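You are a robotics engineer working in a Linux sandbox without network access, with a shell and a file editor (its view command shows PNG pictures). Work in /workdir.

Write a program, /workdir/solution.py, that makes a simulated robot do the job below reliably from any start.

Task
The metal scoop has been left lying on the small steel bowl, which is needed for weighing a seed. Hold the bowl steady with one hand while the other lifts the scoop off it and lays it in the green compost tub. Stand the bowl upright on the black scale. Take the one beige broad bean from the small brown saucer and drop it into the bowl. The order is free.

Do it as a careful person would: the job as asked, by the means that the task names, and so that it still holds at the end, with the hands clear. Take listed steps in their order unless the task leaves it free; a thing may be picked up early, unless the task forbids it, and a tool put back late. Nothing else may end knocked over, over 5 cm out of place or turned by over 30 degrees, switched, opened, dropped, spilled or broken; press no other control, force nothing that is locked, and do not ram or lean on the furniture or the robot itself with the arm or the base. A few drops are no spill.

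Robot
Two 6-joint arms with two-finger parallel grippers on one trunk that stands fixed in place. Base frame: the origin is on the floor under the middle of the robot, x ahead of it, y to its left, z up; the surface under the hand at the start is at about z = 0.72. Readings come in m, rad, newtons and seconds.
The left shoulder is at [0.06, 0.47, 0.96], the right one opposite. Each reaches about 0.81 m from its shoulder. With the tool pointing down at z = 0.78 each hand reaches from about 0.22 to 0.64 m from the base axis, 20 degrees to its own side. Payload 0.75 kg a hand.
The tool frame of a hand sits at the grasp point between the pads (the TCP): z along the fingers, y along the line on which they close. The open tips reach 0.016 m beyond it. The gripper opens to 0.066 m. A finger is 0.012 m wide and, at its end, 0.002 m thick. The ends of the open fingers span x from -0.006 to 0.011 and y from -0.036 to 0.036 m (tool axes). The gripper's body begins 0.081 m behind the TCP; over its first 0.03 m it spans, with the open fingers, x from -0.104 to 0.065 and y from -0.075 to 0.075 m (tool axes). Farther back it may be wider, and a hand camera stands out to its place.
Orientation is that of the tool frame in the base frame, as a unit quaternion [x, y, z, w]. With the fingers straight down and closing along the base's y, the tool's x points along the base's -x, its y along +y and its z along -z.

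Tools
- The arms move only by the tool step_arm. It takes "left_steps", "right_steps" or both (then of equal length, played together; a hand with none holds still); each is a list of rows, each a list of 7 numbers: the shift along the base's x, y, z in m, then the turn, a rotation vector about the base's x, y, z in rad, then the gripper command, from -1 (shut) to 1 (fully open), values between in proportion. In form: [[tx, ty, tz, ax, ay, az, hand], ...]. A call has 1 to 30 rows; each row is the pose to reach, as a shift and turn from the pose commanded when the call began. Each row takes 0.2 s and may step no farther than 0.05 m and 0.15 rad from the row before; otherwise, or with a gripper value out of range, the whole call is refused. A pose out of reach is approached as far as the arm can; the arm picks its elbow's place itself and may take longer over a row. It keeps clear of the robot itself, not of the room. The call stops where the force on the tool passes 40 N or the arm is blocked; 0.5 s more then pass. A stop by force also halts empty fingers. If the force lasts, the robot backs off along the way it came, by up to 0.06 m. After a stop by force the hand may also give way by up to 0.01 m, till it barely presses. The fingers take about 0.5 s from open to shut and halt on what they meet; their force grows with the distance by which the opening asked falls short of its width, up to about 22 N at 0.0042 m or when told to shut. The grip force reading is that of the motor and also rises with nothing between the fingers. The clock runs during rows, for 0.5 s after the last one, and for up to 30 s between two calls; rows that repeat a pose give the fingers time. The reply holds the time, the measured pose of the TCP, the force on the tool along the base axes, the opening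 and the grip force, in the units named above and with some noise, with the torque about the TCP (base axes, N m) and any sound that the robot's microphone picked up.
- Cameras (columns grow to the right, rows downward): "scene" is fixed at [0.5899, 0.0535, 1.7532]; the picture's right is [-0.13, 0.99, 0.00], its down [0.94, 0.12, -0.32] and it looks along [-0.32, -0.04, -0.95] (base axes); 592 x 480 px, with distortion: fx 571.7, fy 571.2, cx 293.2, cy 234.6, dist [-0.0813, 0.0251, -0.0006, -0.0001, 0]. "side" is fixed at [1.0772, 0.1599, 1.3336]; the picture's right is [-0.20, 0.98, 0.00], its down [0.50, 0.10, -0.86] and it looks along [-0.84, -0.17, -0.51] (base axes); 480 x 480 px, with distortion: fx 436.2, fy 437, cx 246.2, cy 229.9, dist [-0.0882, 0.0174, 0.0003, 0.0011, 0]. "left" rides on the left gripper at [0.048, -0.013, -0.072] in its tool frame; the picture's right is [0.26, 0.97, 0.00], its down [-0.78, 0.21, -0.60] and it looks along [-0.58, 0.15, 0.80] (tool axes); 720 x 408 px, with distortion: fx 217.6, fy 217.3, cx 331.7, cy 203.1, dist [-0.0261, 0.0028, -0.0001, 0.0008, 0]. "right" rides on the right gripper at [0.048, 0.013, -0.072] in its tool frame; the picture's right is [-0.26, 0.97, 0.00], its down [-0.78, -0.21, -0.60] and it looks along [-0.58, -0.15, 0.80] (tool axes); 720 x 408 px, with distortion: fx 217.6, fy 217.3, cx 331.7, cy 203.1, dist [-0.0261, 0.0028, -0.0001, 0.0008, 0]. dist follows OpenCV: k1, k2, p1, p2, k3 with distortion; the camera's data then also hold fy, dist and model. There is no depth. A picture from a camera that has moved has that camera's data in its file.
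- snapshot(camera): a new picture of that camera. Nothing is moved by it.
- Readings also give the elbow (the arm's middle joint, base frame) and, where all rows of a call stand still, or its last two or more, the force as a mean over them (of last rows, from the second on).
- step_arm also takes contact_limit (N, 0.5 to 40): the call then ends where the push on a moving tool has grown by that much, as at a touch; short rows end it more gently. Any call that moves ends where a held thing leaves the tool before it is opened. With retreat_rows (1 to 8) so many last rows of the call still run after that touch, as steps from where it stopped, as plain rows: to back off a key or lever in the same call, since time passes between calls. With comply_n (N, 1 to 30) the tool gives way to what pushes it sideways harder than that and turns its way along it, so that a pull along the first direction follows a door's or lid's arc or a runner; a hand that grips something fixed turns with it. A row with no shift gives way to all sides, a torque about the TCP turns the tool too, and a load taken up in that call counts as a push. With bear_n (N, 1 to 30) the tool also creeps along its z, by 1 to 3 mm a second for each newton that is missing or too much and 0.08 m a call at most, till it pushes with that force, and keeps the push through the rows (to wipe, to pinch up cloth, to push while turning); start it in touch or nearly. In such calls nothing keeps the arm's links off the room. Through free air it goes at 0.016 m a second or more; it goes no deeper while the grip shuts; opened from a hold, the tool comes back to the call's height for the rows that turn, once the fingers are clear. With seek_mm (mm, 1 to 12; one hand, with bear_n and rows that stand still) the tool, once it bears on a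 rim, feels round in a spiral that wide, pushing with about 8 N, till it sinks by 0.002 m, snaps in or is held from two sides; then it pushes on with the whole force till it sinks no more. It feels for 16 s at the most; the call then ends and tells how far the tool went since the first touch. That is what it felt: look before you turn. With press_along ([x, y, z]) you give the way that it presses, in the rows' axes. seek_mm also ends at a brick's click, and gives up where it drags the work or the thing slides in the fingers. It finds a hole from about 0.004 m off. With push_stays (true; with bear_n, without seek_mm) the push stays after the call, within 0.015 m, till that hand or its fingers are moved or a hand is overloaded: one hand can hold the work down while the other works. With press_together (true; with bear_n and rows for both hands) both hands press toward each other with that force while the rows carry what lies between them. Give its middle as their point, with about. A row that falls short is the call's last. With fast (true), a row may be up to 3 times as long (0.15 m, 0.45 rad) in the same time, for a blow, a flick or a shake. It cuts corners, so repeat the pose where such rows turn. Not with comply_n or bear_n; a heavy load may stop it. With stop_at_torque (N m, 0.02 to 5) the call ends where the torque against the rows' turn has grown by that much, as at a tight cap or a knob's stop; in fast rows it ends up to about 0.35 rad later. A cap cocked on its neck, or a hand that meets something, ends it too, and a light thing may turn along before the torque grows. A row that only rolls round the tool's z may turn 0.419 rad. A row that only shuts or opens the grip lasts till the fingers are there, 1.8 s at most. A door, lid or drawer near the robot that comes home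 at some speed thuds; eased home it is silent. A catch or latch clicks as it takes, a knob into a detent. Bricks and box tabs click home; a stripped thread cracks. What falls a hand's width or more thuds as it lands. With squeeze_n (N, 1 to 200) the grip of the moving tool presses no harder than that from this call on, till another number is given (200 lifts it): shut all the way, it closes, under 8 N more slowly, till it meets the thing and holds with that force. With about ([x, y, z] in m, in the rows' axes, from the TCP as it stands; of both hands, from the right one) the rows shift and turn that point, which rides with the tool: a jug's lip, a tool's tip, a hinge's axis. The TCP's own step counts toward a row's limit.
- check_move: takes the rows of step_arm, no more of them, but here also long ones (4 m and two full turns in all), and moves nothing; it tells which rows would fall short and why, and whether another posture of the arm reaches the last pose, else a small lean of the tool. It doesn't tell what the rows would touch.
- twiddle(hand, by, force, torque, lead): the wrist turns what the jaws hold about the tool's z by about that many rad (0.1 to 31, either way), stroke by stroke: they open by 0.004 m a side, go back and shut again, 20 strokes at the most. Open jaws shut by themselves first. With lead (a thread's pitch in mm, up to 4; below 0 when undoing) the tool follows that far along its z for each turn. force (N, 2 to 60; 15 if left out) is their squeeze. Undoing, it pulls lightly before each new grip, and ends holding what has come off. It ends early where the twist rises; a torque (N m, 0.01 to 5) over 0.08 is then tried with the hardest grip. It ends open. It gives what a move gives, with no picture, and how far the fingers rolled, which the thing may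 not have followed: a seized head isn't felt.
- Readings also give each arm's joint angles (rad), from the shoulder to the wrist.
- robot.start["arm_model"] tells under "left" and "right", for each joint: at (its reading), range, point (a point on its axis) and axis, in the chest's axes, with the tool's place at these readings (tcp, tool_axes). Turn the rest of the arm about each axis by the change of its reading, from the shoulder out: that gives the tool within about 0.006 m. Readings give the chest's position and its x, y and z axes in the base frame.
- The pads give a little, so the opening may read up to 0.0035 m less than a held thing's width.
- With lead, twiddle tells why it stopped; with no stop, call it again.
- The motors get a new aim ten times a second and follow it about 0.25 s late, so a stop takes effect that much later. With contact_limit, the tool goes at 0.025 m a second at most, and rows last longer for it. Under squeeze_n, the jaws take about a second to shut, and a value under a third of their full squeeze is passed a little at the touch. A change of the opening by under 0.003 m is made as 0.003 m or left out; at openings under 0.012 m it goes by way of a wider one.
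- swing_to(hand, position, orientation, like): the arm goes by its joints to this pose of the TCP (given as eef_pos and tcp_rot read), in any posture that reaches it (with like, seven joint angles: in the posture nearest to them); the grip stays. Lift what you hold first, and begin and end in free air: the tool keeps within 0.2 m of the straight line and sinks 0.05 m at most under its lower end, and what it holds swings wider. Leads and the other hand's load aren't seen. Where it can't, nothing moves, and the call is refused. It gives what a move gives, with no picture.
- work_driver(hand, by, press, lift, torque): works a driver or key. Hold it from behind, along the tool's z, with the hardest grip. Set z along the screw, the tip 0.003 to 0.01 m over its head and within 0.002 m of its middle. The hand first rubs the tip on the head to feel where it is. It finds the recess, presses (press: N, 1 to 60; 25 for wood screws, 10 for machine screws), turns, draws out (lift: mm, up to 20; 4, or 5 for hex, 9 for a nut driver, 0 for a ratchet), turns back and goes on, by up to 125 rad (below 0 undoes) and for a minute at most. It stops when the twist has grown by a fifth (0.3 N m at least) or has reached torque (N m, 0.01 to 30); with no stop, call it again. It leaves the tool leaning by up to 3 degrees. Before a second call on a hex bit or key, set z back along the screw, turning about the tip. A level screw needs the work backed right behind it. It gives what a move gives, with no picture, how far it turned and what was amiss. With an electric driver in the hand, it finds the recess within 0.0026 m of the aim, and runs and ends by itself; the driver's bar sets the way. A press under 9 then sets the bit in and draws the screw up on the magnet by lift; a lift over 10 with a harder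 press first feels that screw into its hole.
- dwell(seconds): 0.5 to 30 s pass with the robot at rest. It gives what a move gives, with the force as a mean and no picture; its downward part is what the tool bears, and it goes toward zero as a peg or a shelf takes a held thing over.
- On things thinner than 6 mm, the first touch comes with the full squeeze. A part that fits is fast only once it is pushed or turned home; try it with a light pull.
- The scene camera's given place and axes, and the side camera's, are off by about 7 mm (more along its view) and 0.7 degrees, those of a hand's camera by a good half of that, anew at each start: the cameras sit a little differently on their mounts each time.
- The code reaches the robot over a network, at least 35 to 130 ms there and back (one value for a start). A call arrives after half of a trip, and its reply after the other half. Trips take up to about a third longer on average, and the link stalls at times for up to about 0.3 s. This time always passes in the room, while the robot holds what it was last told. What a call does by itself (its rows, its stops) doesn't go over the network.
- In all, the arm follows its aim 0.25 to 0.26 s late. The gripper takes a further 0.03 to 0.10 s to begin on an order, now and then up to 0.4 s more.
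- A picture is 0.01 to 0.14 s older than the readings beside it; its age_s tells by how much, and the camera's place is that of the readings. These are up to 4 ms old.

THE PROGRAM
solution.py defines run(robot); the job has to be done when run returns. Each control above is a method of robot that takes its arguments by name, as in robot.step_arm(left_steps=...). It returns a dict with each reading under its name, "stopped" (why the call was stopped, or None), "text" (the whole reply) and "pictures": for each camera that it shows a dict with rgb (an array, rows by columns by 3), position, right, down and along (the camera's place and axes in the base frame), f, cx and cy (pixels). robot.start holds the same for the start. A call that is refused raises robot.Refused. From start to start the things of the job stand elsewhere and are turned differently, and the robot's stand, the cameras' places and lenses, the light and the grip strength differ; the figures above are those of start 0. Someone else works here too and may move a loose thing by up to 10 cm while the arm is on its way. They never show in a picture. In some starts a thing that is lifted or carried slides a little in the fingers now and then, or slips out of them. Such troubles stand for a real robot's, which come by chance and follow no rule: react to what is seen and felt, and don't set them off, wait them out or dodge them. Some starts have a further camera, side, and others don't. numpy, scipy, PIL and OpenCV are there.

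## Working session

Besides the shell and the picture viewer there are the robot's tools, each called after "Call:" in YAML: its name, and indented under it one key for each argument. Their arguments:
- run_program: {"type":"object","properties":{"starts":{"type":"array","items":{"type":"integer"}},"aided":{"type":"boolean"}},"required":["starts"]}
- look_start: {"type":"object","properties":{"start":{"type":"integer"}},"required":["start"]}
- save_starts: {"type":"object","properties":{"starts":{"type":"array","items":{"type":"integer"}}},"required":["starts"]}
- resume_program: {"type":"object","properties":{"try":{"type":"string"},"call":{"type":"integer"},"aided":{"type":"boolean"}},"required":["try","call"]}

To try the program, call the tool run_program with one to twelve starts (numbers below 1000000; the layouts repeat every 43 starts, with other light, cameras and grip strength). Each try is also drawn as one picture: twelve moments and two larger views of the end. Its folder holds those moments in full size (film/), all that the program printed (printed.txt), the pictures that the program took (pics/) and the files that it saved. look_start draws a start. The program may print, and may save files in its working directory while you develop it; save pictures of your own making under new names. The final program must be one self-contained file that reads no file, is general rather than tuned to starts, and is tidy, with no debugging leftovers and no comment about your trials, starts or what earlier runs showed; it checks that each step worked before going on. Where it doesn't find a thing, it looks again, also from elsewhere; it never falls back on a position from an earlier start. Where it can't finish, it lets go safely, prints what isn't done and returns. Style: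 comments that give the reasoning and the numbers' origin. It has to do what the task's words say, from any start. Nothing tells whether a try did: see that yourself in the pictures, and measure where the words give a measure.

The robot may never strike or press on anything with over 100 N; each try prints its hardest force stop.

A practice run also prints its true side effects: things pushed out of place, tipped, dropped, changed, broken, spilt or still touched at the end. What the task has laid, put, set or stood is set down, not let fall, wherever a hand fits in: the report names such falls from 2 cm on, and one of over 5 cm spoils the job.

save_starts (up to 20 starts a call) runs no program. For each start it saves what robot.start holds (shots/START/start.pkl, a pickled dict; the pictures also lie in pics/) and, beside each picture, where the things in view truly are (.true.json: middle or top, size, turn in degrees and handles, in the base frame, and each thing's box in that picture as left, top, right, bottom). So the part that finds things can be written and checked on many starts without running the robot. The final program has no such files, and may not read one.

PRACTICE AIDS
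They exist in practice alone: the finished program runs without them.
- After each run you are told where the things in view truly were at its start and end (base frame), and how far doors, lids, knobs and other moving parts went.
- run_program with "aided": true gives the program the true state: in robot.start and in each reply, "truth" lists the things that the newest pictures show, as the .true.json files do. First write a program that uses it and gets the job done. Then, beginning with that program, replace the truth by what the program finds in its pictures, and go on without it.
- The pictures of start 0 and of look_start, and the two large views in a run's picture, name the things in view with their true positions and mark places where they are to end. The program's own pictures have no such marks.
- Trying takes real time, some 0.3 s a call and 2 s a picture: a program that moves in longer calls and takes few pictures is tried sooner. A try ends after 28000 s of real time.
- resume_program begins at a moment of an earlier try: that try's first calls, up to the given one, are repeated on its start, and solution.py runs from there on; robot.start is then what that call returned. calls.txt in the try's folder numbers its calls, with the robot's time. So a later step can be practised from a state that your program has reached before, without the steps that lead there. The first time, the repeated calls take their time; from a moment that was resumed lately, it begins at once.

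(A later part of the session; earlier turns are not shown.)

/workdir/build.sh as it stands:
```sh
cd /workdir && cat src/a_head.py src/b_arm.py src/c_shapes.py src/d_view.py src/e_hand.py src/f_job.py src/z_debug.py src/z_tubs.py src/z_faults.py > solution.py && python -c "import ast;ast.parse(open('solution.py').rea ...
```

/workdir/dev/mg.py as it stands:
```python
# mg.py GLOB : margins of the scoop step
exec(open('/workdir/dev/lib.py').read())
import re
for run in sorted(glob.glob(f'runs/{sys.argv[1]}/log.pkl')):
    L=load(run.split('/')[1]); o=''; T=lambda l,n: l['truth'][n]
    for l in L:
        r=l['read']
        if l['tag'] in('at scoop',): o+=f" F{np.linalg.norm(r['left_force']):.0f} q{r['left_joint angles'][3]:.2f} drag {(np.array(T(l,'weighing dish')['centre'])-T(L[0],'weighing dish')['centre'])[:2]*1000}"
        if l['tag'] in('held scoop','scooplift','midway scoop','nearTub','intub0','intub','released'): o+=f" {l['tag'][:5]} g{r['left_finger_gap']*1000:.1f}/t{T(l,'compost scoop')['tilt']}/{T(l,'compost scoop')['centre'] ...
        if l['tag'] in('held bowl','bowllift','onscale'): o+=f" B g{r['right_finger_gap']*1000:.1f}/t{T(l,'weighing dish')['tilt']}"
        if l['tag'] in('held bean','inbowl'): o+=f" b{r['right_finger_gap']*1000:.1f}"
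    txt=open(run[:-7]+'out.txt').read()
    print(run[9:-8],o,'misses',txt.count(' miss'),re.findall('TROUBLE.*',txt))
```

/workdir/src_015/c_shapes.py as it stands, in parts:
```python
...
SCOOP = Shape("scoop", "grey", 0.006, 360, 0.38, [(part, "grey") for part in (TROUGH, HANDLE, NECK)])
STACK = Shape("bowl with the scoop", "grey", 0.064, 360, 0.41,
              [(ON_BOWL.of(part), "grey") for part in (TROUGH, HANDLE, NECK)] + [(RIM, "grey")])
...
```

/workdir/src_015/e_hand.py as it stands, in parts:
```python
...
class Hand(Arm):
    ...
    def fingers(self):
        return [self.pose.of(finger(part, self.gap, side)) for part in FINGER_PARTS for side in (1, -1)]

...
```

View /workdir/v/a.png

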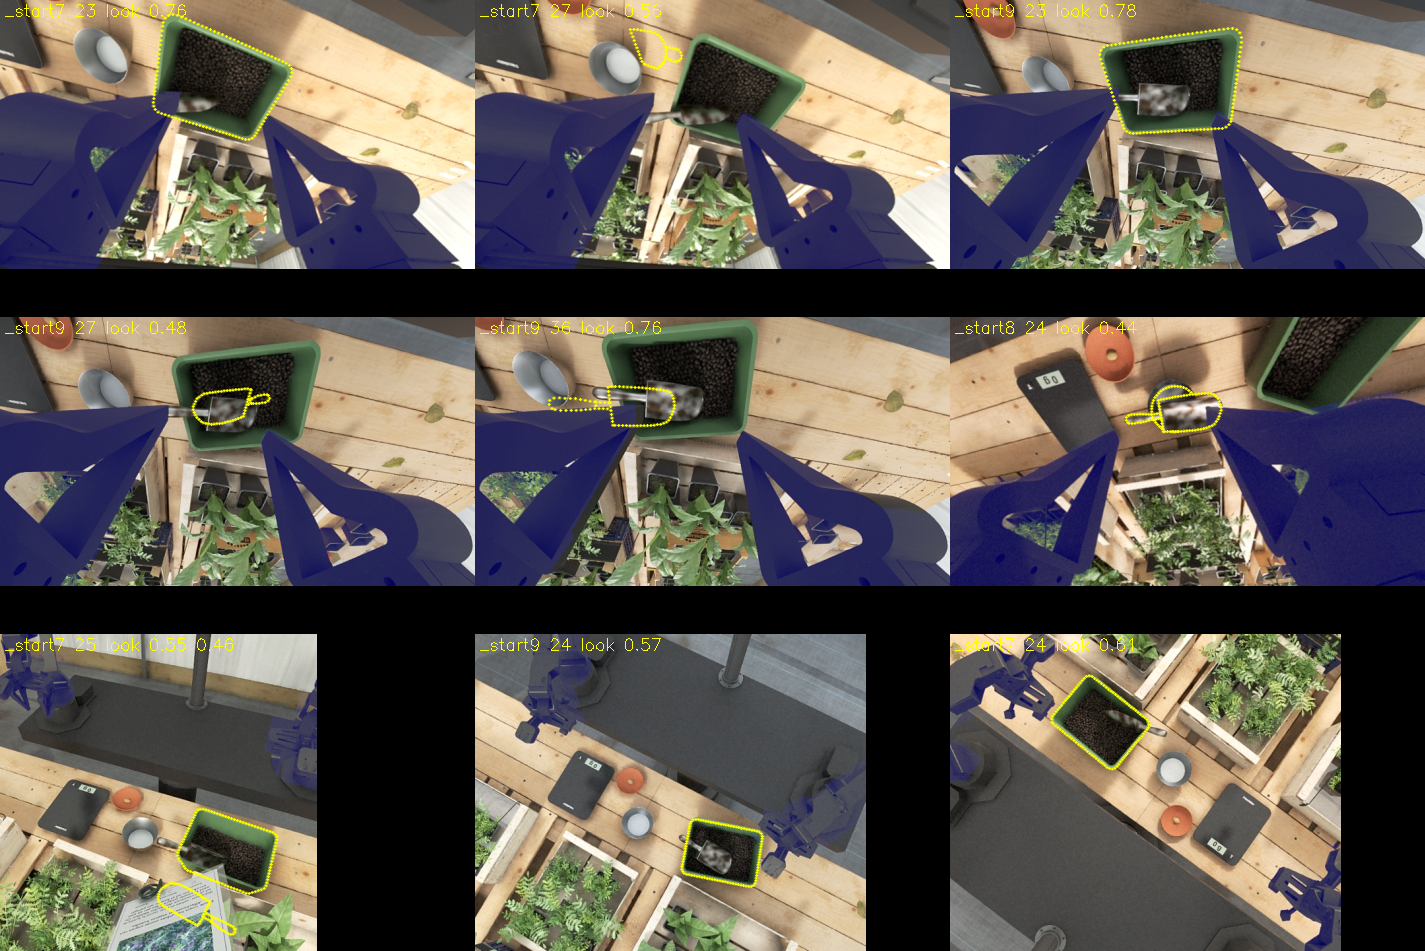

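```bash
cd /workdir && sed -i 's/"grey", 0.064, 360, 0.41/"grey", 0.064, 360, 0.385/' src/c_shapes.py && sh build.sh
```

```text
 1419  8482 70759 solution.py
```

Call:
run_program:
  starts: [18,19,20,21,22,23,24,26,27,28,29,30]
  aided: true

```text
start 18: the program ran to its end; ended at 253 s after 171 calls; force stops 0; side effects: none; picture: runs/016_start18/film.png
truly, at the start (base frame, m): weighing dish middle [0.405, 0.05, 0.743], turned -90.0 degrees; compost scoop middle [0.405, 0.04, 0.778], turned -89.0 degrees; compost tub middle [0.327, 0.302, 0.765], turned 2.0 degrees; seed scale pan top [0.393, -0.2, 0.738], turned -90.0 degrees; broad bean seed middle [0.28, -0.05, 0.727], turned -90.0 degrees; bean saucer middle [0.28, -0.05, 0.73], turned -90.0 degrees; seed scale middle [0.375, -0.2, 0.729], turned -90.0 degrees; seed scale tare button middle [0.289, -0.255, 0.739], slid to -0.0 (shut 0.0, open 0.002); comfrey leaves middle [0.621, 0.316, 0.861], turned to 0.0 degrees (shut 0.0, open 75.0); tansy leaves middle [0.64, 0.082, 0.844], turned to -0.0 degrees (shut 0.0, open 75.0); tansy leaves middle [0.625, 0.03, 0.842], turned to 0.3 degrees (shut 0.0, open 75.0); comfrey leaves middle [0.616, 0.361, 0.871], turned to 0.2 degrees (shut 0.0, open 75.0); wire card holder middle [0.637, -0.28, 0.983], turned -90.0 degrees; tansy leaves middle [0.665, -0.091, 0.844], turned to 0.1 degrees (shut 0.0, open 75.0)
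truly, at the end (base frame, m): weighing dish middle [0.401, -0.195, 0.761], turned -136.0 degrees; compost scoop middle [0.328, 0.296, 0.762], turned -150.0 degrees; compost tub middle [0.327, 0.302, 0.765], turned 2.0 degrees; seed scale pan top [0.393, -0.2, 0.738], turned -90.0 degrees; broad bean seed middle [0.401, -0.196, 0.745], turned -87.0 degrees; seed scale tare button middle [0.289, -0.255, 0.739], slid to -0.0 (shut 0.0, open 0.002); seed scale middle [0.375, -0.2, 0.729], turned -90.0 degrees; comfrey leaves middle [0.616, 0.361, 0.871], turned to 0.2 degrees (shut 0.0, open 75.0); wire card holder middle [0.637, -0.28, 0.983], turned -90.0 degrees; comfrey leaves middle [0.607, 0.46, 0.88], turned to 0.6 degrees (shut 0.0, open 75.0); comfrey leaves middle [0.621, 0.316, 0.861], turned to 0.0 degrees (shut 0.0, open 75.0); comfrey leaves middle [0.641, 0.435, 0.872], turned to -0.3 degrees (shut 0.0, open 75.0); tagetes leaves middle [0.669, -0.389, 0.882], turned to 0.1 degrees (shut 0.0, open 75.0); tagetes leaves middle [0.664, -0.486, 0.88], turned to -0.0 degrees (shut 0.0, open 75.0); comfrey plant middle [0.622, 0.334, 0.769], turned -93.0 degrees; bean saucer middle [0.275, -0.05, 0.73], turned -90.0 degrees
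truly, parts that move: seed scale tare button slides from 0 (shut) to 2 (open) mm: -0 at the start, -0 to -0 on the way, -0 at the end; comfrey leaves turns from 0 (shut) to 75 (open) degrees: 0 at the start, 0 to 0.2 on the way, 0 at the end; tansy leaves turns from 0 (shut) to 75 (open) degrees: -0 at the start, -0 to 0.3 on the way, -0 at the end; tansy leaves turns from 0 (shut) to 75 (open) degrees: 0.1 at the start, 0 to 0.1 on the way, 0 at the end; comfrey leaves turns from 0 (shut) to 75 (open) degrees: 0.6 at the start, -0.3 to 0.6 on the way, -0.3 at the end; tagetes leaves turns from 0 (shut) to 75 (open) degrees: 0.1 at the start, 0.1 to 0.1 on the way, 0.1 at the end; tagetes leaves turns from 0 (shut) to 75 (open) degrees: -0 at the start, -0 to -0 on the way, -0 at the end; tansy leaves turns from 0 (shut) to 75 (open) degrees: -0 at the start, -0 to 0.3 on the way, 0.3 at the end
Done.

start 19: the program ran to its end; ended at 250 s after 168 calls; force stops 0; side effects: none; picture: runs/016_start19/film.png
truly, at the start (base frame, m): weighing dish middle [0.455, 0.05, 0.743], turned -90.0 degrees; compost scoop middle [0.455, 0.041, 0.778], turned -89.0 degrees; compost tub middle [0.383, 0.385, 0.765], turned -56.0 degrees; seed scale pan top [0.443, -0.2, 0.738], turned -90.0 degrees; broad bean seed middle [0.33, -0.05, 0.727], turned -90.0 degrees; bean saucer middle [0.33, -0.05, 0.73], turned -90.0 degrees; seed scale tare button middle [0.339, -0.255, 0.739], slid to -0.0 (shut 0.0, open 0.002); seed scale middle [0.425, -0.2, 0.729], turned -90.0 degrees; wire card holder middle [0.687, -0.28, 0.983], turned -90.0 degrees; tansy leaves middle [0.675, 0.03, 0.842], turned to 0.3 degrees (shut 0.0, open 75.0); tansy leaves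 middle [0.715, -0.091, 0.844], turned to 0.1 degrees (shut 0.0, open 75.0); comfrey leaves middle [0.671, 0.316, 0.861], turned to 0.0 degrees (shut 0.0, open 75.0); tansy leaves middle [0.716, -0.038, 0.831], turned to 0.0 degrees (shut 0.0, open 75.0); tansy leaves middle [0.69, 0.083, 0.844], turned to -0.0 degrees (shut 0.0, open 75.0); comfrey leaves middle [0.666, 0.361, 0.871], turned to 0.2 degrees (shut 0.0, open 75.0); tansy plant middle [0.718, -0.069, 0.766], turned -86.0 degrees
truly, at the end (base frame, m): weighing dish middle [0.445, -0.201, 0.761], turned -138.0 degrees; compost scoop middle [0.377, 0.382, 0.762], turned -92.0 degrees; compost tub middle [0.383, 0.385, 0.765], turned -56.0 degrees; seed scale pan top [0.443, -0.2, 0.738], turned -90.0 degrees; broad bean seed middle [0.441, -0.207, 0.745], turned -75.0 degrees; seed scale tare button middle [0.339, -0.255, 0.739], slid to -0.0 (shut 0.0, open 0.002); seed scale middle [0.425, -0.2, 0.729], turned -90.0 degrees; comfrey leaves middle [0.666, 0.361, 0.871], turned to 0.2 degrees (shut 0.0, open 75.0); comfrey leaves middle [0.657, 0.46, 0.88], turned to 0.6 degrees (shut 0.0, open 75.0); wire card holder middle [0.687, -0.28, 0.983], turned -90.0 degrees; comfrey leaves middle [0.671, 0.316, 0.861], turned to 0.0 degrees (shut 0.0, open 75.0); comfrey leaves middle [0.691, 0.436, 0.872], turned to -0.3 degrees (shut 0.0, open 75.0); bean saucer middle [0.331, -0.05, 0.73], turned -90.0 degrees
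truly, parts that move: seed scale tare button slides from 0 (shut) to 2 (open) mm: -0 at the start, -0 to -0 on the way, -0 at the end; tansy leaves turns from 0 (shut) to 75 (open) degrees: 0.3 at the start, -0 to 0.3 on the way, -0 at the end; tansy leaves turns from 0 (shut) to 75 (open) degrees: 0.1 at the start, 0 to 0.1 on the way, 0 at the end; comfrey leaves turns from 0 (shut) to 75 (open) degrees: 0 at the start, 0 to 0.2 on the way, 0 at the end; comfrey leaves turns from 0 (shut) to 75 (open) degrees: 0.6 at the start, -0.3 to 0.6 on the way, -0.3 at the end; tagetes leaves turns from 0 (shut) to 75 (open) degrees: 0.1 at the start, 0.1 to 0.1 on the way, 0.1 at the end; comfrey leaves turns from 0 (shut) to 75 (open) degrees: 0 at the start, 0 to 0.2 on the way, 0.2 at the end; tansy leaves turns from 0 (shut) to 75 (open) degrees: 0.3 at the start, 0.3 to 0.3 on the way, 0.3 at the end
Done.

start 20: the program ran to its end; ended at 277 s after 178 calls; force stops 0; side effects: scoop is still touched; picture: runs/016_start20/film.png
truly, at the start (base frame, m): weighing dish middle [0.355, -0.001, 0.743], turned -90.0 degrees; compost scoop middle [0.355, -0.01, 0.778], turned -89.0 degrees; compost tub middle [0.262, 0.31, 0.77], turned -8.0 degrees; seed scale pan top [0.343, -0.25, 0.738], turned -90.0 degrees; broad bean seed middle [0.23, -0.1, 0.727], turned -90.0 degrees; seed scale tare button middle [0.239, -0.305, 0.739], slid to -0.0 (shut 0.0, open 0.002); seed scale middle [0.325, -0.25, 0.729], turned -90.0 degrees; comfrey leaves middle [0.557, 0.41, 0.88], turned to 0.6 degrees (shut 0.0, open 75.0); comfrey leaves middle [0.566, 0.311, 0.871], turned to 0.2 degrees (shut 0.0, open 75.0); withered leaf middle [0.258,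 0.823, 0.729], turned 50.0 degrees; comfrey leaves middle [0.591, 0.385, 0.872], turned to -0.3 degrees (shut 0.0, open 75.0); bean saucer middle [0.23, -0.1, 0.73], turned -90.0 degrees; comfrey plant middle [0.58, 0.401, 0.769], turned -87.0 degrees; tagetes leaves middle [0.615, -0.536, 0.88], turned to -0.0 degrees (shut 0.0, open 75.0); tagetes leaves middle [0.619, -0.44, 0.882], turned to 0.1 degrees (shut 0.0, open 75.0); comfrey leaves middle [0.571, 0.266, 0.861], turned to 0.0 degrees (shut 0.0, open 75.0)
truly, at the end (base frame, m): weighing dish middle [0.355, 0.001, 0.743], turned -91.0 degrees; compost scoop middle [0.268, 0.301, 0.777], turned -158.0 degrees; compost tub middle [0.267, 0.302, 0.767], turned -13.0 degrees; seed scale pan top [0.343, -0.25, 0.738], turned -90.0 degrees; broad bean seed middle [0.23, -0.1, 0.727], turned -90.0 degrees; seed scale tare button middle [0.239, -0.305, 0.739], slid to -0.0 (shut 0.0, open 0.002); wire card holder middle [0.587, -0.331, 0.983], turned -90.0 degrees; comfrey leaves middle [0.557, 0.41, 0.88], turned to 0.6 degrees (shut 0.0, open 75.0); comfrey leaves middle [0.566, 0.311, 0.871], turned to 0.2 degrees (shut 0.0, open 75.0); seed scale middle [0.325, -0.25, 0.729], turned -90.0 degrees; comfrey leaves middle [0.571, 0.266, 0.861], turned to 0.0 degrees (shut 0.0, open 75.0); comfrey leaves middle [0.591, 0.385, 0.872], turned to -0.3 degrees (shut 0.0, open 75.0); tagetes leaves middle [0.619, -0.44, 0.882], turned to 0.1 degrees (shut 0.0, open 75.0); comfrey plant middle [0.572, 0.284, 0.769], turned -93.0 degrees; bean saucer middle [0.23, -0.1, 0.73], turned -90.0 degrees; comfrey plant middle [0.58, 0.401, 0.769], turned -87.0 degrees
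truly, parts that move: seed scale tare button slides from 0 (shut) to 2 (open) mm: -0 at the start, -0 to -0 on the way, -0 at the end; comfrey leaves turns from 0 (shut) to 75 (open) degrees: 0.6 at the start, -0.3 to 0.6 on the way, -0.3 at the end; comfrey leaves turns from 0 (shut) to 75 (open) degrees: 0.2 at the start, 0 to 0.2 on the way, 0 at the end; tagetes leaves turns from 0 (shut) to 75 (open) degrees: -0 at the start, -0 to -0 on the way, -0 at the end; tagetes leaves turns from 0 (shut) to 75 (open) degrees: 0.1 at the start, 0.1 to 0.1 on the way, 0.1 at the end; tansy leaves turns from 0 (shut) to 75 (open) degrees: 0.1 at the start, 0.1 to 0.1 on the way, 0.1 at the end; tansy leaves turns from 0 (shut) to 75 (open) degrees: 0.3 at the start, -0 to 0.3 on the way, -0 at the end; tansy leaves turns from 0 (shut) to 75 (open) degrees: 0 at the start, 0 to 0.1 on the way, 0.1 at the end
move_scoop: the scoop does not lie in the tub
move_scoop: the left hand does not reach [0.3 0.3 0.9]
move_scoop: the left hand does not reach [0.3 0.3 0.9]
move_scoop: the left hand does not reach [0.3 0.3 0.9]
Not done: scoop laid in the tub; bowl stood on the scale; bean dropped into the bowl

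start 21: the simulator could not run this start; take another

start 22: the program ran to its end; ended at 266 s after 180 calls; force stops 0; side effects: none; picture: runs/016_start22/film.png
truly, at the start (base frame, m): weighing dish middle [0.405, -0.05, 0.743], turned -90.0 degrees; compost scoop middle [0.405, -0.06, 0.778], turned -89.0 degrees; compost tub middle [0.335, 0.334, 0.765], turned -111.0 degrees; seed scale pan top [0.393, -0.3, 0.738], turned -90.0 degrees; broad bean seed middle [0.28, -0.15, 0.727], turned -90.0 degrees; wire card holder middle [0.637, -0.38, 0.983], turned -90.0 degrees; tansy leaves middle [0.665, -0.191, 0.844], turned to 0.1 degrees (shut 0.0, open 75.0); seed scale middle [0.375, -0.3, 0.729], turned -90.0 degrees; tansy leaves middle [0.666, -0.139, 0.831], turned to 0.0 degrees (shut 0.0, open 75.0); tagetes leaves middle [0.669, -0.489, 0.882], turned to 0.1 degrees (shut 0.0, open 75.0); seed scale tare button middle [0.289, -0.355, 0.739], slid to -0.0 (shut 0.0, open 0.002); tansy leaves middle [0.624, -0.07, 0.842], turned to 0.3 degrees (shut 0.0, open 75.0); tansy plant middle [0.668, -0.169, 0.766], turned -86.0 degrees; bean saucer middle [0.28, -0.15, 0.73], turned -90.0 degrees; tansy leaves middle [0.751, -0.13, 0.873], turned to 0.4 degrees (shut 0.0, open 75.0); price card middle [0.758, -0.295, 1.188], turned -90.0 degrees
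truly, at the end (base frame, m): weighing dish middle [0.402, -0.298, 0.761], turned -139.0 degrees; compost scoop middle [0.317, 0.343, 0.761], turned -140.0 degrees; compost tub middle [0.332, 0.335, 0.765], turned -112.0 degrees; seed scale pan top [0.393, -0.3, 0.738], turned -90.0 degrees; broad bean seed middle [0.4, -0.302, 0.745], turned -90.0 degrees; seed scale tare button middle [0.289, -0.355, 0.739], slid to -0.0 (shut 0.0, open 0.002); seed scale middle [0.375, -0.3, 0.729], turned -90.0 degrees; comfrey leaves middle [0.607, 0.36, 0.88], turned to 0.6 degrees (shut 0.0, open 75.0); wire card holder middle [0.637, -0.38, 0.983], turned -90.0 degrees; bean saucer middle [0.276, -0.151, 0.73], turned -90.0 degrees; comfrey leaves middle [0.616, 0.261, 0.871], turned to 0.2 degrees (shut 0.0, open 75.0); comfrey leaves middle [0.641, 0.335, 0.872], turned to -0.3 degrees (shut 0.0, open 75.0); comfrey leaves middle [0.621, 0.216, 0.861], turned to 0.0 degrees (shut 0.0, open 75.0); tagetes leaves middle [0.669, -0.489, 0.882], turned to 0.1 degrees (shut 0.0, open 75.0); comfrey plant middle [0.63, 0.352, 0.769], turned -87.0 degrees; comfrey plant middle [0.622, 0.234, 0.769], turned -93.0 degrees
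truly, parts that move: tansy leaves turns from 0 (shut) to 75 (open) degrees: 0.1 at the start, 0 to 0.1 on the way, 0 at the end; tagetes leaves turns from 0 (shut) to 75 (open) degrees: 0.1 at the start, 0.1 to 0.1 on the way, 0.1 at the end; seed scale tare button slides from 0 (shut) to 2 (open) mm: -0 at the start, -0 to -0 on the way, -0 at the end; tansy leaves turns from 0 (shut) to 75 (open) degrees: 0.3 at the start, -0 to 0.3 on the way, -0 at the end; tansy leaves turns from 0 (shut) to 75 (open) degrees: 0.4 at the start, 0.4 to 0.4 on the way, 0.4 at the end; comfrey leaves turns from 0 (shut) to 75 (open) degrees: 0.6 at the start, -0.3 to 0.6 on the way, -0.3 at the end; comfrey leaves turns from 0 (shut) to 75 (open) degrees: 0.2 at the start, 0 to 0.2 on the way, 0 at the end; tansy leaves turns from 0 (shut) to 75 (open) degrees: 0.3 at the start, 0.3 to 0.3 on the way, 0.3 at the end
move_scoop: a fingertip has met the scoop
Done.

start 23: the program ran to its end; ended at 258 s after 170 calls; force stops 0; side effects: none; picture: runs/016_start23/film.png
truly, at the start (base frame, m): weighing dish middle [0.455, -0.05, 0.743], turned -90.0 degrees; compost scoop middle [0.455, -0.059, 0.778], turned -89.0 degrees; compost tub middle [0.395, 0.245, 0.765], turned 76.0 degrees; seed scale pan top [0.443, -0.3, 0.738], turned -90.0 degrees; broad bean seed middle [0.33, -0.15, 0.727], turned -90.0 degrees; bean saucer middle [0.33, -0.15, 0.73], turned -90.0 degrees; seed scale middle [0.425, -0.3, 0.729], turned -90.0 degrees; seed scale tare button middle [0.339, -0.355, 0.739], slid to -0.0 (shut 0.0, open 0.002); tansy leaves middle [0.674, -0.07, 0.842], turned to 0.3 degrees (shut 0.0, open 75.0); wire card holder middle [0.687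, -0.38, 0.983], turned -90.0 degrees; comfrey leaves middle [0.671, 0.216, 0.861], turned to 0.0 degrees (shut 0.0, open 75.0); comfrey leaves middle [0.666, 0.261, 0.871], turned to 0.2 degrees (shut 0.0, open 75.0); tansy leaves middle [0.715, -0.191, 0.844], turned to 0.1 degrees (shut 0.0, open 75.0); tansy leaves middle [0.716, -0.139, 0.831], turned to 0.0 degrees (shut 0.0, open 75.0); tansy leaves middle [0.69, -0.018, 0.844], turned to -0.0 degrees (shut 0.0, open 75.0); comfrey leaves middle [0.657, 0.36, 0.88], turned to 0.6 degrees (shut 0.0, open 75.0)
truly, at the end (base frame, m): weighing dish middle [0.448, -0.296, 0.761], turned -134.0 degrees; compost scoop middle [0.376, 0.255, 0.761], turned -135.0 degrees; compost tub middle [0.392, 0.245, 0.765], turned 75.0 degrees; seed scale pan top [0.443, -0.3, 0.738], turned -90.0 degrees; broad bean seed middle [0.447, -0.297, 0.745], turned -91.0 degrees; seed scale tare button middle [0.339, -0.355, 0.739], slid to -0.0 (shut 0.0, open 0.002); seed scale middle [0.425, -0.3, 0.729], turned -90.0 degrees; bean saucer middle [0.327, -0.15, 0.73], turned -90.0 degrees; comfrey leaves middle [0.657, 0.36, 0.88], turned to 0.6 degrees (shut 0.0, open 75.0); wire card holder middle [0.687, -0.38, 0.983], turned -90.0 degrees; comfrey leaves middle [0.666, 0.261, 0.871], turned to 0.2 degrees (shut 0.0, open 75.0); comfrey leaves middle [0.691, 0.335, 0.872], turned to -0.3 degrees (shut 0.0, open 75.0); comfrey leaves middle [0.671, 0.216, 0.861], turned to 0.0 degrees (shut 0.0, open 75.0)
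truly, parts that move: seed scale tare button slides from 0 (shut) to 2 (open) mm: -0 at the start, -0 to -0 on the way, -0 at the end; tansy leaves turns from 0 (shut) to 75 (open) degrees: 0.3 at the start, -0 to 0.3 on the way, -0 at the end; comfrey leaves turns from 0 (shut) to 75 (open) degrees: 0 at the start, 0 to 0.2 on the way, 0 at the end; tansy leaves turns from 0 (shut) to 75 (open) degrees: 0.1 at the start, 0 to 0.1 on the way, 0 at the end; comfrey leaves turns from 0 (shut) to 75 (open) degrees: 0.6 at the start, -0.3 to 0.6 on the way, -0.3 at the end; tansy leaves turns from 0 (shut) to 75 (open) degrees: -0 at the start, -0 to 0.3 on the way, 0.3 at the end; tagetes leaves turns from 0 (shut) to 75 (open) degrees: 0.1 at the start, 0.1 to 0.1 on the way, 0.1 at the end; tagetes leaves turns from 0 (shut) to 75 (open) degrees: -0 at the start, -0 to -0 on the way, -0 at the end
Done.

start 24: the program ran to its end; ended at 242 s after 163 calls; force stops 0; side effects: none; picture: runs/016_start24/film.png
truly, at the start (base frame, m): weighing dish middle [0.455, 0.0, 0.743], turned -90.0 degrees; compost scoop middle [0.455, -0.009, 0.778], turned -89.0 degrees; compost tub middle [0.4, 0.359, 0.765], turned 101.0 degrees; seed scale pan top [0.443, -0.25, 0.738], turned -90.0 degrees; broad bean seed middle [0.33, -0.1, 0.727], turned -90.0 degrees; bean saucer middle [0.33, -0.1, 0.73], turned -90.0 degrees; seed scale tare button middle [0.339, -0.305, 0.739], slid to -0.0 (shut 0.0, open 0.002); seed scale middle [0.425, -0.25, 0.729], turned -90.0 degrees; comfrey leaves middle [0.671, 0.266, 0.861], turned to 0.0 degrees (shut 0.0, open 75.0); comfrey leaves middle [0.666, 0.311, 0.871], turned to 0.2 degrees (shut 0.0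, open 75.0); tansy leaves middle [0.69, 0.032, 0.844], turned to -0.0 degrees (shut 0.0, open 75.0); tansy leaves middle [0.675, -0.02, 0.842], turned to 0.3 degrees (shut 0.0, open 75.0); wire card holder middle [0.687, -0.33, 0.983], turned -90.0 degrees; comfrey plant middle [0.672, 0.284, 0.769], turned -93.0 degrees; comfrey leaves middle [0.657, 0.41, 0.88], turned to 0.6 degrees (shut 0.0, open 75.0); tansy leaves middle [0.715, -0.141, 0.844], turned to 0.1 degrees (shut 0.0, open 75.0)
truly, at the end (base frame, m): weighing dish middle [0.449, -0.248, 0.761], turned -139.0 degrees; compost scoop middle [0.396, 0.364, 0.762], turned -116.0 degrees; compost tub middle [0.4, 0.359, 0.765], turned 101.0 degrees; seed scale pan top [0.443, -0.25, 0.738], turned -90.0 degrees; broad bean seed middle [0.446, -0.252, 0.745], turned -88.0 degrees; seed scale tare button middle [0.339, -0.305, 0.739], slid to -0.0 (shut 0.0, open 0.002); seed scale middle [0.425, -0.25, 0.729], turned -90.0 degrees; comfrey leaves middle [0.657, 0.41, 0.88], turned to 0.6 degrees (shut 0.0, open 75.0); bean saucer middle [0.331, -0.1, 0.73], turned -90.0 degrees; wire card holder middle [0.687, -0.33, 0.983], turned -90.0 degrees; comfrey leaves middle [0.666, 0.311, 0.871], turned to 0.2 degrees (shut 0.0, open 75.0); comfrey leaves middle [0.671, 0.266, 0.861], turned to 0.0 degrees (shut 0.0, open 75.0); comfrey leaves middle [0.691, 0.385, 0.872], turned to -0.3 degrees (shut 0.0, open 75.0)
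truly, parts that move: seed scale tare button slides from 0 (shut) to 2 (open) mm: -0 at the start, -0 to -0 on the way, -0 at the end; comfrey leaves turns from 0 (shut) to 75 (open) degrees: 0 at the start, 0 to 0.2 on the way, 0 at the end; tansy leaves turns from 0 (shut) to 75 (open) degrees: -0 at the start, -0 to 0.3 on the way, -0 at the end; comfrey leaves turns from 0 (shut) to 75 (open) degrees: 0.6 at the start, -0.3 to 0.6 on the way, -0.3 at the end; tansy leaves turns from 0 (shut) to 75 (open) degrees: 0.1 at the start, 0 to 0.1 on the way, 0 at the end; tagetes leaves turns from 0 (shut) to 75 (open) degrees: 0.1 at the start, 0.1 to 0.1 on the way, 0.1 at the end; comfrey leaves turns from 0 (shut) to 75 (open) degrees: 0 at the start, 0 to 0.6 on the way, 0.6 at the end; tansy leaves turns from 0 (shut) to 75 (open) degrees: 0.3 at the start, 0.3 to 0.3 on the way, 0.3 at the end
Done.

start 26: the program ran to its end; ended at 254 s after 166 calls; force stops 0; side effects: none; picture: runs/016_start26/film.png
truly, at the start (base frame, m): weighing dish middle [0.455, 0.05, 0.743], turned -90.0 degrees; compost scoop middle [0.455, 0.041, 0.778], turned -89.0 degrees; compost tub middle [0.336, 0.32, 0.765], turned -86.0 degrees; seed scale pan top [0.443, -0.2, 0.738], turned -90.0 degrees; broad bean seed middle [0.33, -0.05, 0.727], turned -90.0 degrees; bean saucer middle [0.33, -0.05, 0.73], turned -90.0 degrees; seed scale tare button middle [0.339, -0.255, 0.739], slid to -0.0 (shut 0.0, open 0.002); seed scale middle [0.425, -0.2, 0.729], turned -90.0 degrees; comfrey leaves middle [0.671, 0.316, 0.861], turned to 0.0 degrees (shut 0.0, open 75.0); tansy leaves middle [0.69, 0.083, 0.844], turned to -0.0 degrees (shut 0.0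, open 75.0); tansy leaves middle [0.675, 0.03, 0.842], turned to 0.3 degrees (shut 0.0, open 75.0); comfrey leaves middle [0.666, 0.361, 0.871], turned to 0.2 degrees (shut 0.0, open 75.0); tansy plant middle [0.688, 0.058, 0.766], turned -93.0 degrees; comfrey plant middle [0.672, 0.334, 0.769], turned -93.0 degrees; wire card holder middle [0.687, -0.28, 0.983], turned -90.0 degrees; comfrey leaves middle [0.657, 0.46, 0.88], turned to 0.6 degrees (shut 0.0, open 75.0)
truly, at the end (base frame, m): weighing dish middle [0.449, -0.198, 0.761], turned -135.0 degrees; compost scoop middle [0.322, 0.327, 0.761], turned -119.0 degrees; compost tub middle [0.336, 0.32, 0.765], turned -86.0 degrees; seed scale pan top [0.443, -0.2, 0.738], turned -90.0 degrees; broad bean seed middle [0.446, -0.204, 0.745], turned -90.0 degrees; seed scale tare button middle [0.339, -0.255, 0.739], slid to -0.0 (shut 0.0, open 0.002); seed scale middle [0.425, -0.2, 0.729], turned -90.0 degrees; comfrey leaves middle [0.666, 0.361, 0.871], turned to 0.2 degrees (shut 0.0, open 75.0); comfrey leaves middle [0.657, 0.46, 0.88], turned to 0.6 degrees (shut 0.0, open 75.0); wire card holder middle [0.687, -0.28, 0.983], turned -90.0 degrees; comfrey leaves middle [0.671, 0.316, 0.861], turned to 0.0 degrees (shut 0.0, open 75.0); bean saucer middle [0.325, -0.051, 0.73], turned -90.0 degrees; comfrey leaves middle [0.691, 0.436, 0.872], turned to -0.3 degrees (shut 0.0, open 75.0)
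truly, parts that move: seed scale tare button slides from 0 (shut) to 2 (open) mm: -0 at the start, -0 to -0 on the way, -0 at the end; comfrey leaves turns from 0 (shut) to 75 (open) degrees: 0 at the start, 0 to 0.2 on the way, 0 at the end; tansy leaves turns from 0 (shut) to 75 (open) degrees: -0 at the start, -0 to 0.3 on the way, -0 at the end; comfrey leaves turns from 0 (shut) to 75 (open) degrees: 0.6 at the start, -0.3 to 0.6 on the way, -0.3 at the end; tansy leaves turns from 0 (shut) to 75 (open) degrees: 0.1 at the start, 0 to 0.1 on the way, 0 at the end; tagetes leaves turns from 0 (shut) to 75 (open) degrees: 0.1 at the start, 0.1 to 0.1 on the way, 0.1 at the end; comfrey leaves turns from 0 (shut) to 75 (open) degrees: 0 at the start, 0 to 0.2 on the way, 0.2 at the end; tansy leaves turns from 0 (shut) to 75 (open) degrees: 0.3 at the start, 0.3 to 0.3 on the way, 0.3 at the end
Done.

start 27: the program ran to its end; ended at 255 s after 176 calls; force stops 0; side effects: none; picture: runs/016_start27/film.png
truly, at the start (base frame, m): weighing dish middle [0.355, 0.0, 0.743], turned -90.0 degrees; compost scoop middle [0.355, -0.01, 0.778], turned -89.0 degrees; compost tub middle [0.304, 0.325, 0.765], turned -90.0 degrees; seed scale pan top [0.343, -0.25, 0.738], turned -90.0 degrees; broad bean seed middle [0.23, -0.1, 0.727], turned -90.0 degrees; tansy leaves middle [0.615, -0.141, 0.844], turned to 0.1 degrees (shut 0.0, open 75.0); seed scale middle [0.325, -0.25, 0.729], turned -90.0 degrees; tansy leaves middle [0.575, -0.02, 0.842], turned to 0.3 degrees (shut 0.0, open 75.0); wire card holder middle [0.587, -0.33, 0.983], turned -90.0 degrees; tansy leaves middle [0.616, -0.088, 0.831], turned to 0.0 degrees (shut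 0.0, open 75.0); bean saucer middle [0.23, -0.1, 0.73], turned -90.0 degrees; tansy leaves middle [0.59, 0.032, 0.844], turned to -0.0 degrees (shut 0.0, open 75.0); seed scale tare button middle [0.239, -0.305, 0.739], slid to -0.0 (shut 0.0, open 0.002); tansy plant middle [0.618, -0.119, 0.766], turned -86.0 degrees; comfrey leaves middle [0.571, 0.266, 0.861], turned to 0.0 degrees (shut 0.0, open 75.0); tansy plant middle [0.588, 0.007, 0.766], turned -93.0 degrees
truly, at the end (base frame, m): weighing dish middle [0.345, -0.249, 0.761], turned -140.0 degrees; compost scoop middle [0.297, 0.331, 0.761], turned -123.0 degrees; compost tub middle [0.304, 0.325, 0.765], turned -90.0 degrees; seed scale pan top [0.343, -0.25, 0.738], turned -90.0 degrees; broad bean seed middle [0.352, -0.245, 0.745], turned -84.0 degrees; wire card holder middle [0.587, -0.33, 0.983], turned -90.0 degrees; seed scale tare button middle [0.239, -0.305, 0.739], slid to -0.0 (shut 0.0, open 0.002); comfrey leaves middle [0.557, 0.41, 0.88], turned to 0.6 degrees (shut 0.0, open 75.0); comfrey leaves middle [0.566, 0.311, 0.871], turned to 0.2 degrees (shut 0.0, open 75.0); seed scale middle [0.325, -0.25, 0.729], turned -90.0 degrees; comfrey leaves middle [0.571, 0.266, 0.861], turned to 0.0 degrees (shut 0.0, open 75.0); comfrey leaves middle [0.591, 0.385, 0.872], turned to -0.3 degrees (shut 0.0, open 75.0); tagetes leaves middle [0.619, -0.439, 0.882], turned to 0.1 degrees (shut 0.0, open 75.0); comfrey plant middle [0.572, 0.284, 0.769], turned -93.0 degrees; tagetes leaves middle [0.614, -0.536, 0.88], turned to -0.0 degrees (shut 0.0, open 75.0); comfrey plant middle [0.58, 0.402, 0.769], turned -87.0 degrees
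truly, parts that move: tansy leaves turns from 0 (shut) to 75 (open) degrees: 0.1 at the start, 0 to 0.1 on the way, 0 at the end; tansy leaves turns from 0 (shut) to 75 (open) degrees: 0.3 at the start, -0 to 0.3 on the way, 0.3 at the end; seed scale tare button slides from 0 (shut) to 2 (open) mm: -0 at the start, -0 to -0 on the way, -0 at the end; comfrey leaves turns from 0 (shut) to 75 (open) degrees: 0 at the start, 0 to 0 on the way, 0 at the end; comfrey leaves turns from 0 (shut) to 75 (open) degrees: 0.6 at the start, -0.3 to 0.6 on the way, -0.3 at the end; comfrey leaves turns from 0 (shut) to 75 (open) degrees: 0.2 at the start, 0 to 0.2 on the way, 0 at the end; tagetes leaves turns from 0 (shut) to 75 (open) degrees: 0.1 at the start, 0.1 to 0.1 on the way, 0.1 at the end; tagetes leaves turns from 0 (shut) to 75 (open) degrees: 0.1 at the start, 0.1 to 0.1 on the way, 0.1 at the end
Done.

start 28: the program ran to its end; ended at 235 s after 167 calls; force stops 0; side effects: none; picture: runs/016_start28/film.png
truly, at the start (base frame, m): weighing dish middle [0.405, -0.05, 0.743], turned -90.0 degrees; compost scoop middle [0.405, -0.059, 0.778], turned -89.0 degrees; compost tub middle [0.361, 0.288, 0.765], turned -72.0 degrees; seed scale pan top [0.393, -0.3, 0.738], turned -90.0 degrees; broad bean seed middle [0.28, -0.15, 0.727], turned -90.0 degrees; seed scale middle [0.375, -0.3, 0.729], turned -90.0 degrees; wire card holder middle [0.637, -0.38, 0.983], turned -90.0 degrees; seed scale tare button middle [0.289, -0.355, 0.739], slid to -0.0 (shut 0.0, open 0.002); tansy leaves middle [0.665, -0.191, 0.844], turned to 0.1 degrees (shut 0.0, open 75.0); bean saucer middle [0.28, -0.15, 0.73], turned -90.0 degrees; comfrey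 leaves middle [0.621, 0.216, 0.861], turned to 0.0 degrees (shut 0.0, open 75.0); comfrey leaves middle [0.616, 0.261, 0.871], turned to 0.2 degrees (shut 0.0, open 75.0); tansy leaves middle [0.666, -0.139, 0.831], turned to 0.0 degrees (shut 0.0, open 75.0); tansy leaves middle [0.624, -0.07, 0.842], turned to 0.3 degrees (shut 0.0, open 75.0); tagetes leaves middle [0.669, -0.489, 0.882], turned to 0.1 degrees (shut 0.0, open 75.0); tansy leaves middle [0.64, -0.018, 0.844], turned to -0.0 degrees (shut 0.0, open 75.0)
truly, at the end (base frame, m): weighing dish middle [0.401, -0.296, 0.761], turned -136.0 degrees; compost scoop middle [0.37, 0.283, 0.763], turned -102.0 degrees; compost tub middle [0.361, 0.288, 0.765], turned -72.0 degrees; seed scale pan top [0.393, -0.3, 0.738], turned -90.0 degrees; broad bean seed middle [0.4, -0.297, 0.745], turned -88.0 degrees; seed scale tare button middle [0.289, -0.355, 0.739], slid to -0.0 (shut 0.0, open 0.002); seed scale middle [0.375, -0.3, 0.729], turned -90.0 degrees; wire card holder middle [0.637, -0.38, 0.983], turned -90.0 degrees; comfrey leaves middle [0.607, 0.36, 0.88], turned to 0.6 degrees (shut 0.0, open 75.0); bean saucer middle [0.282, -0.149, 0.73], turned -90.0 degrees; comfrey leaves middle [0.616, 0.261, 0.871], turned to 0.2 degrees (shut 0.0, open 75.0); comfrey leaves middle [0.641, 0.335, 0.872], turned to -0.3 degrees (shut 0.0, open 75.0); comfrey leaves middle [0.621, 0.216, 0.861], turned to 0.0 degrees (shut 0.0, open 75.0); tagetes leaves middle [0.669, -0.489, 0.882], turned to 0.1 degrees (shut 0.0, open 75.0); comfrey plant middle [0.63, 0.352, 0.769], turned -87.0 degrees
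truly, parts that move: seed scale tare button slides from 0 (shut) to 2 (open) mm: -0 at the start, -0 to -0 on the way, -0 at the end; tansy leaves turns from 0 (shut) to 75 (open) degrees: 0.1 at the start, 0 to 0.1 on the way, 0 at the end; comfrey leaves turns from 0 (shut) to 75 (open) degrees: 0 at the start, 0 to 0.2 on the way, 0 at the end; tansy leaves turns from 0 (shut) to 75 (open) degrees: 0.3 at the start, -0 to 0.3 on the way, 0.3 at the end; tagetes leaves turns from 0 (shut) to 75 (open) degrees: 0.1 at the start, 0.1 to 0.1 on the way, 0.1 at the end; comfrey leaves turns from 0 (shut) to 75 (open) degrees: 0.6 at the start, -0.3 to 0.6 on the way, -0.3 at the end; comfrey leaves turns from 0 (shut) to 75 (open) degrees: 0.6 at the start, 0 to 0.6 on the way, 0.6 at the end; tansy leaves turns from 0 (shut) to 75 (open) degrees: 0.3 at the start, 0.3 to 0.3 on the way, 0.3 at the end
Done.

start 29: the simulator could not run this start; take another

start 30: the program ran to its end; ended at 240 s after 171 calls; force stops 0; side effects: none; picture: runs/016_start30/film.png
truly, at the start (base frame, m): weighing dish middle [0.405, 0.0, 0.743], turned -90.0 degrees; compost scoop middle [0.405, -0.009, 0.778], turned -89.0 degrees; compost tub middle [0.326, 0.339, 0.765], turned 141.0 degrees; seed scale pan top [0.393, -0.25, 0.738], turned -90.0 degrees; broad bean seed middle [0.28, -0.1, 0.727], turned -90.0 degrees; comfrey leaves middle [0.621, 0.266, 0.861], turned to 0.0 degrees (shut 0.0, open 75.0); wire card holder middle [0.637, -0.33, 0.983], turned -90.0 degrees; tagetes leaves middle [0.669, -0.439, 0.882], turned to 0.1 degrees (shut 0.0, open 75.0); tagetes leaves middle [0.665, -0.536, 0.88], turned to -0.0 degrees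 (shut 0.0, open 75.0); comfrey leaves middle [0.616, 0.311, 0.871], turned to 0.2 degrees (shut 0.0, open 75.0); seed scale tare button middle [0.289, -0.305, 0.739], slid to -0.0 (shut 0.0, open 0.002); comfrey leaves middle [0.607, 0.41, 0.88], turned to 0.6 degrees (shut 0.0, open 75.0); tansy leaves middle [0.64, 0.033, 0.844], turned to -0.0 degrees (shut 0.0, open 75.0); seed scale middle [0.375, -0.25, 0.729], turned -90.0 degrees; tagetes leaves middle [0.681, -0.636, 0.872], turned to 0.1 degrees (shut 0.0, open 75.0); comfrey leaves middle [0.641, 0.386, 0.872], turned to -0.3 degrees (shut 0.0, open 75.0)
truly, at the end (base frame, m): weighing dish middle [0.396, -0.249, 0.761], turned -136.0 degrees; compost scoop middle [0.311, 0.345, 0.759], turned -73.0 degrees; compost tub middle [0.326, 0.339, 0.765], turned 141.0 degrees; seed scale pan top [0.393, -0.25, 0.738], turned -90.0 degrees; broad bean seed middle [0.399, -0.253, 0.745], turned -93.0 degrees; seed scale tare button middle [0.289, -0.305, 0.739], slid to -0.0 (shut 0.0, open 0.002); seed scale middle [0.375, -0.25, 0.729], turned -90.0 degrees; comfrey leaves middle [0.607, 0.41, 0.88], turned to 0.6 degrees (shut 0.0, open 75.0); wire card holder middle [0.637, -0.33, 0.983], turned -90.0 degrees; comfrey leaves middle [0.616, 0.311, 0.871], turned to 0.2 degrees (shut 0.0, open 75.0); comfrey leaves middle [0.621, 0.266, 0.861], turned to 0.0 degrees (shut 0.0, open 75.0); comfrey leaves middle [0.641, 0.386, 0.872], turned to -0.3 degrees (shut 0.0, open 75.0); bean saucer middle [0.28, -0.1, 0.73], turned -90.0 degrees; tagetes leaves middle [0.669, -0.439, 0.882], turned to 0.1 degrees (shut 0.0, open 75.0); comfrey plant middle [0.622, 0.284, 0.769], turned -93.0 degrees; comfrey plant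 middle [0.63, 0.402, 0.769], turned -87.0 degrees
truly, parts that move: comfrey leaves turns from 0 (shut) to 75 (open) degrees: 0 at the start, 0 to 0.2 on the way, 0 at the end; tagetes leaves turns from 0 (shut) to 75 (open) degrees: 0.1 at the start, 0.1 to 0.1 on the way, 0.1 at the end; tagetes leaves turns from 0 (shut) to 75 (open) degrees: -0 at the start, -0 to -0 on the way, -0 at the end; seed scale tare button slides from 0 (shut) to 2 (open) mm: -0 at the start, -0 to -0 on the way, -0 at the end; comfrey leaves turns from 0 (shut) to 75 (open) degrees: 0.6 at the start, -0.3 to 0.6 on the way, -0.3 at the end; tansy leaves turns from 0 (shut) to 75 (open) degrees: -0 at the start, -0 to 0.3 on the way, 0.3 at the end; tagetes leaves turns from 0 (shut) to 75 (open) degrees: 0.1 at the start, 0.1 to 0.1 on the way, 0.1 at the end; tagetes leaves turns from 0 (shut) to 75 (open) degrees: 0.1 at the start, 0.1 to 0.1 on the way, 0.1 at the end
Done.
```

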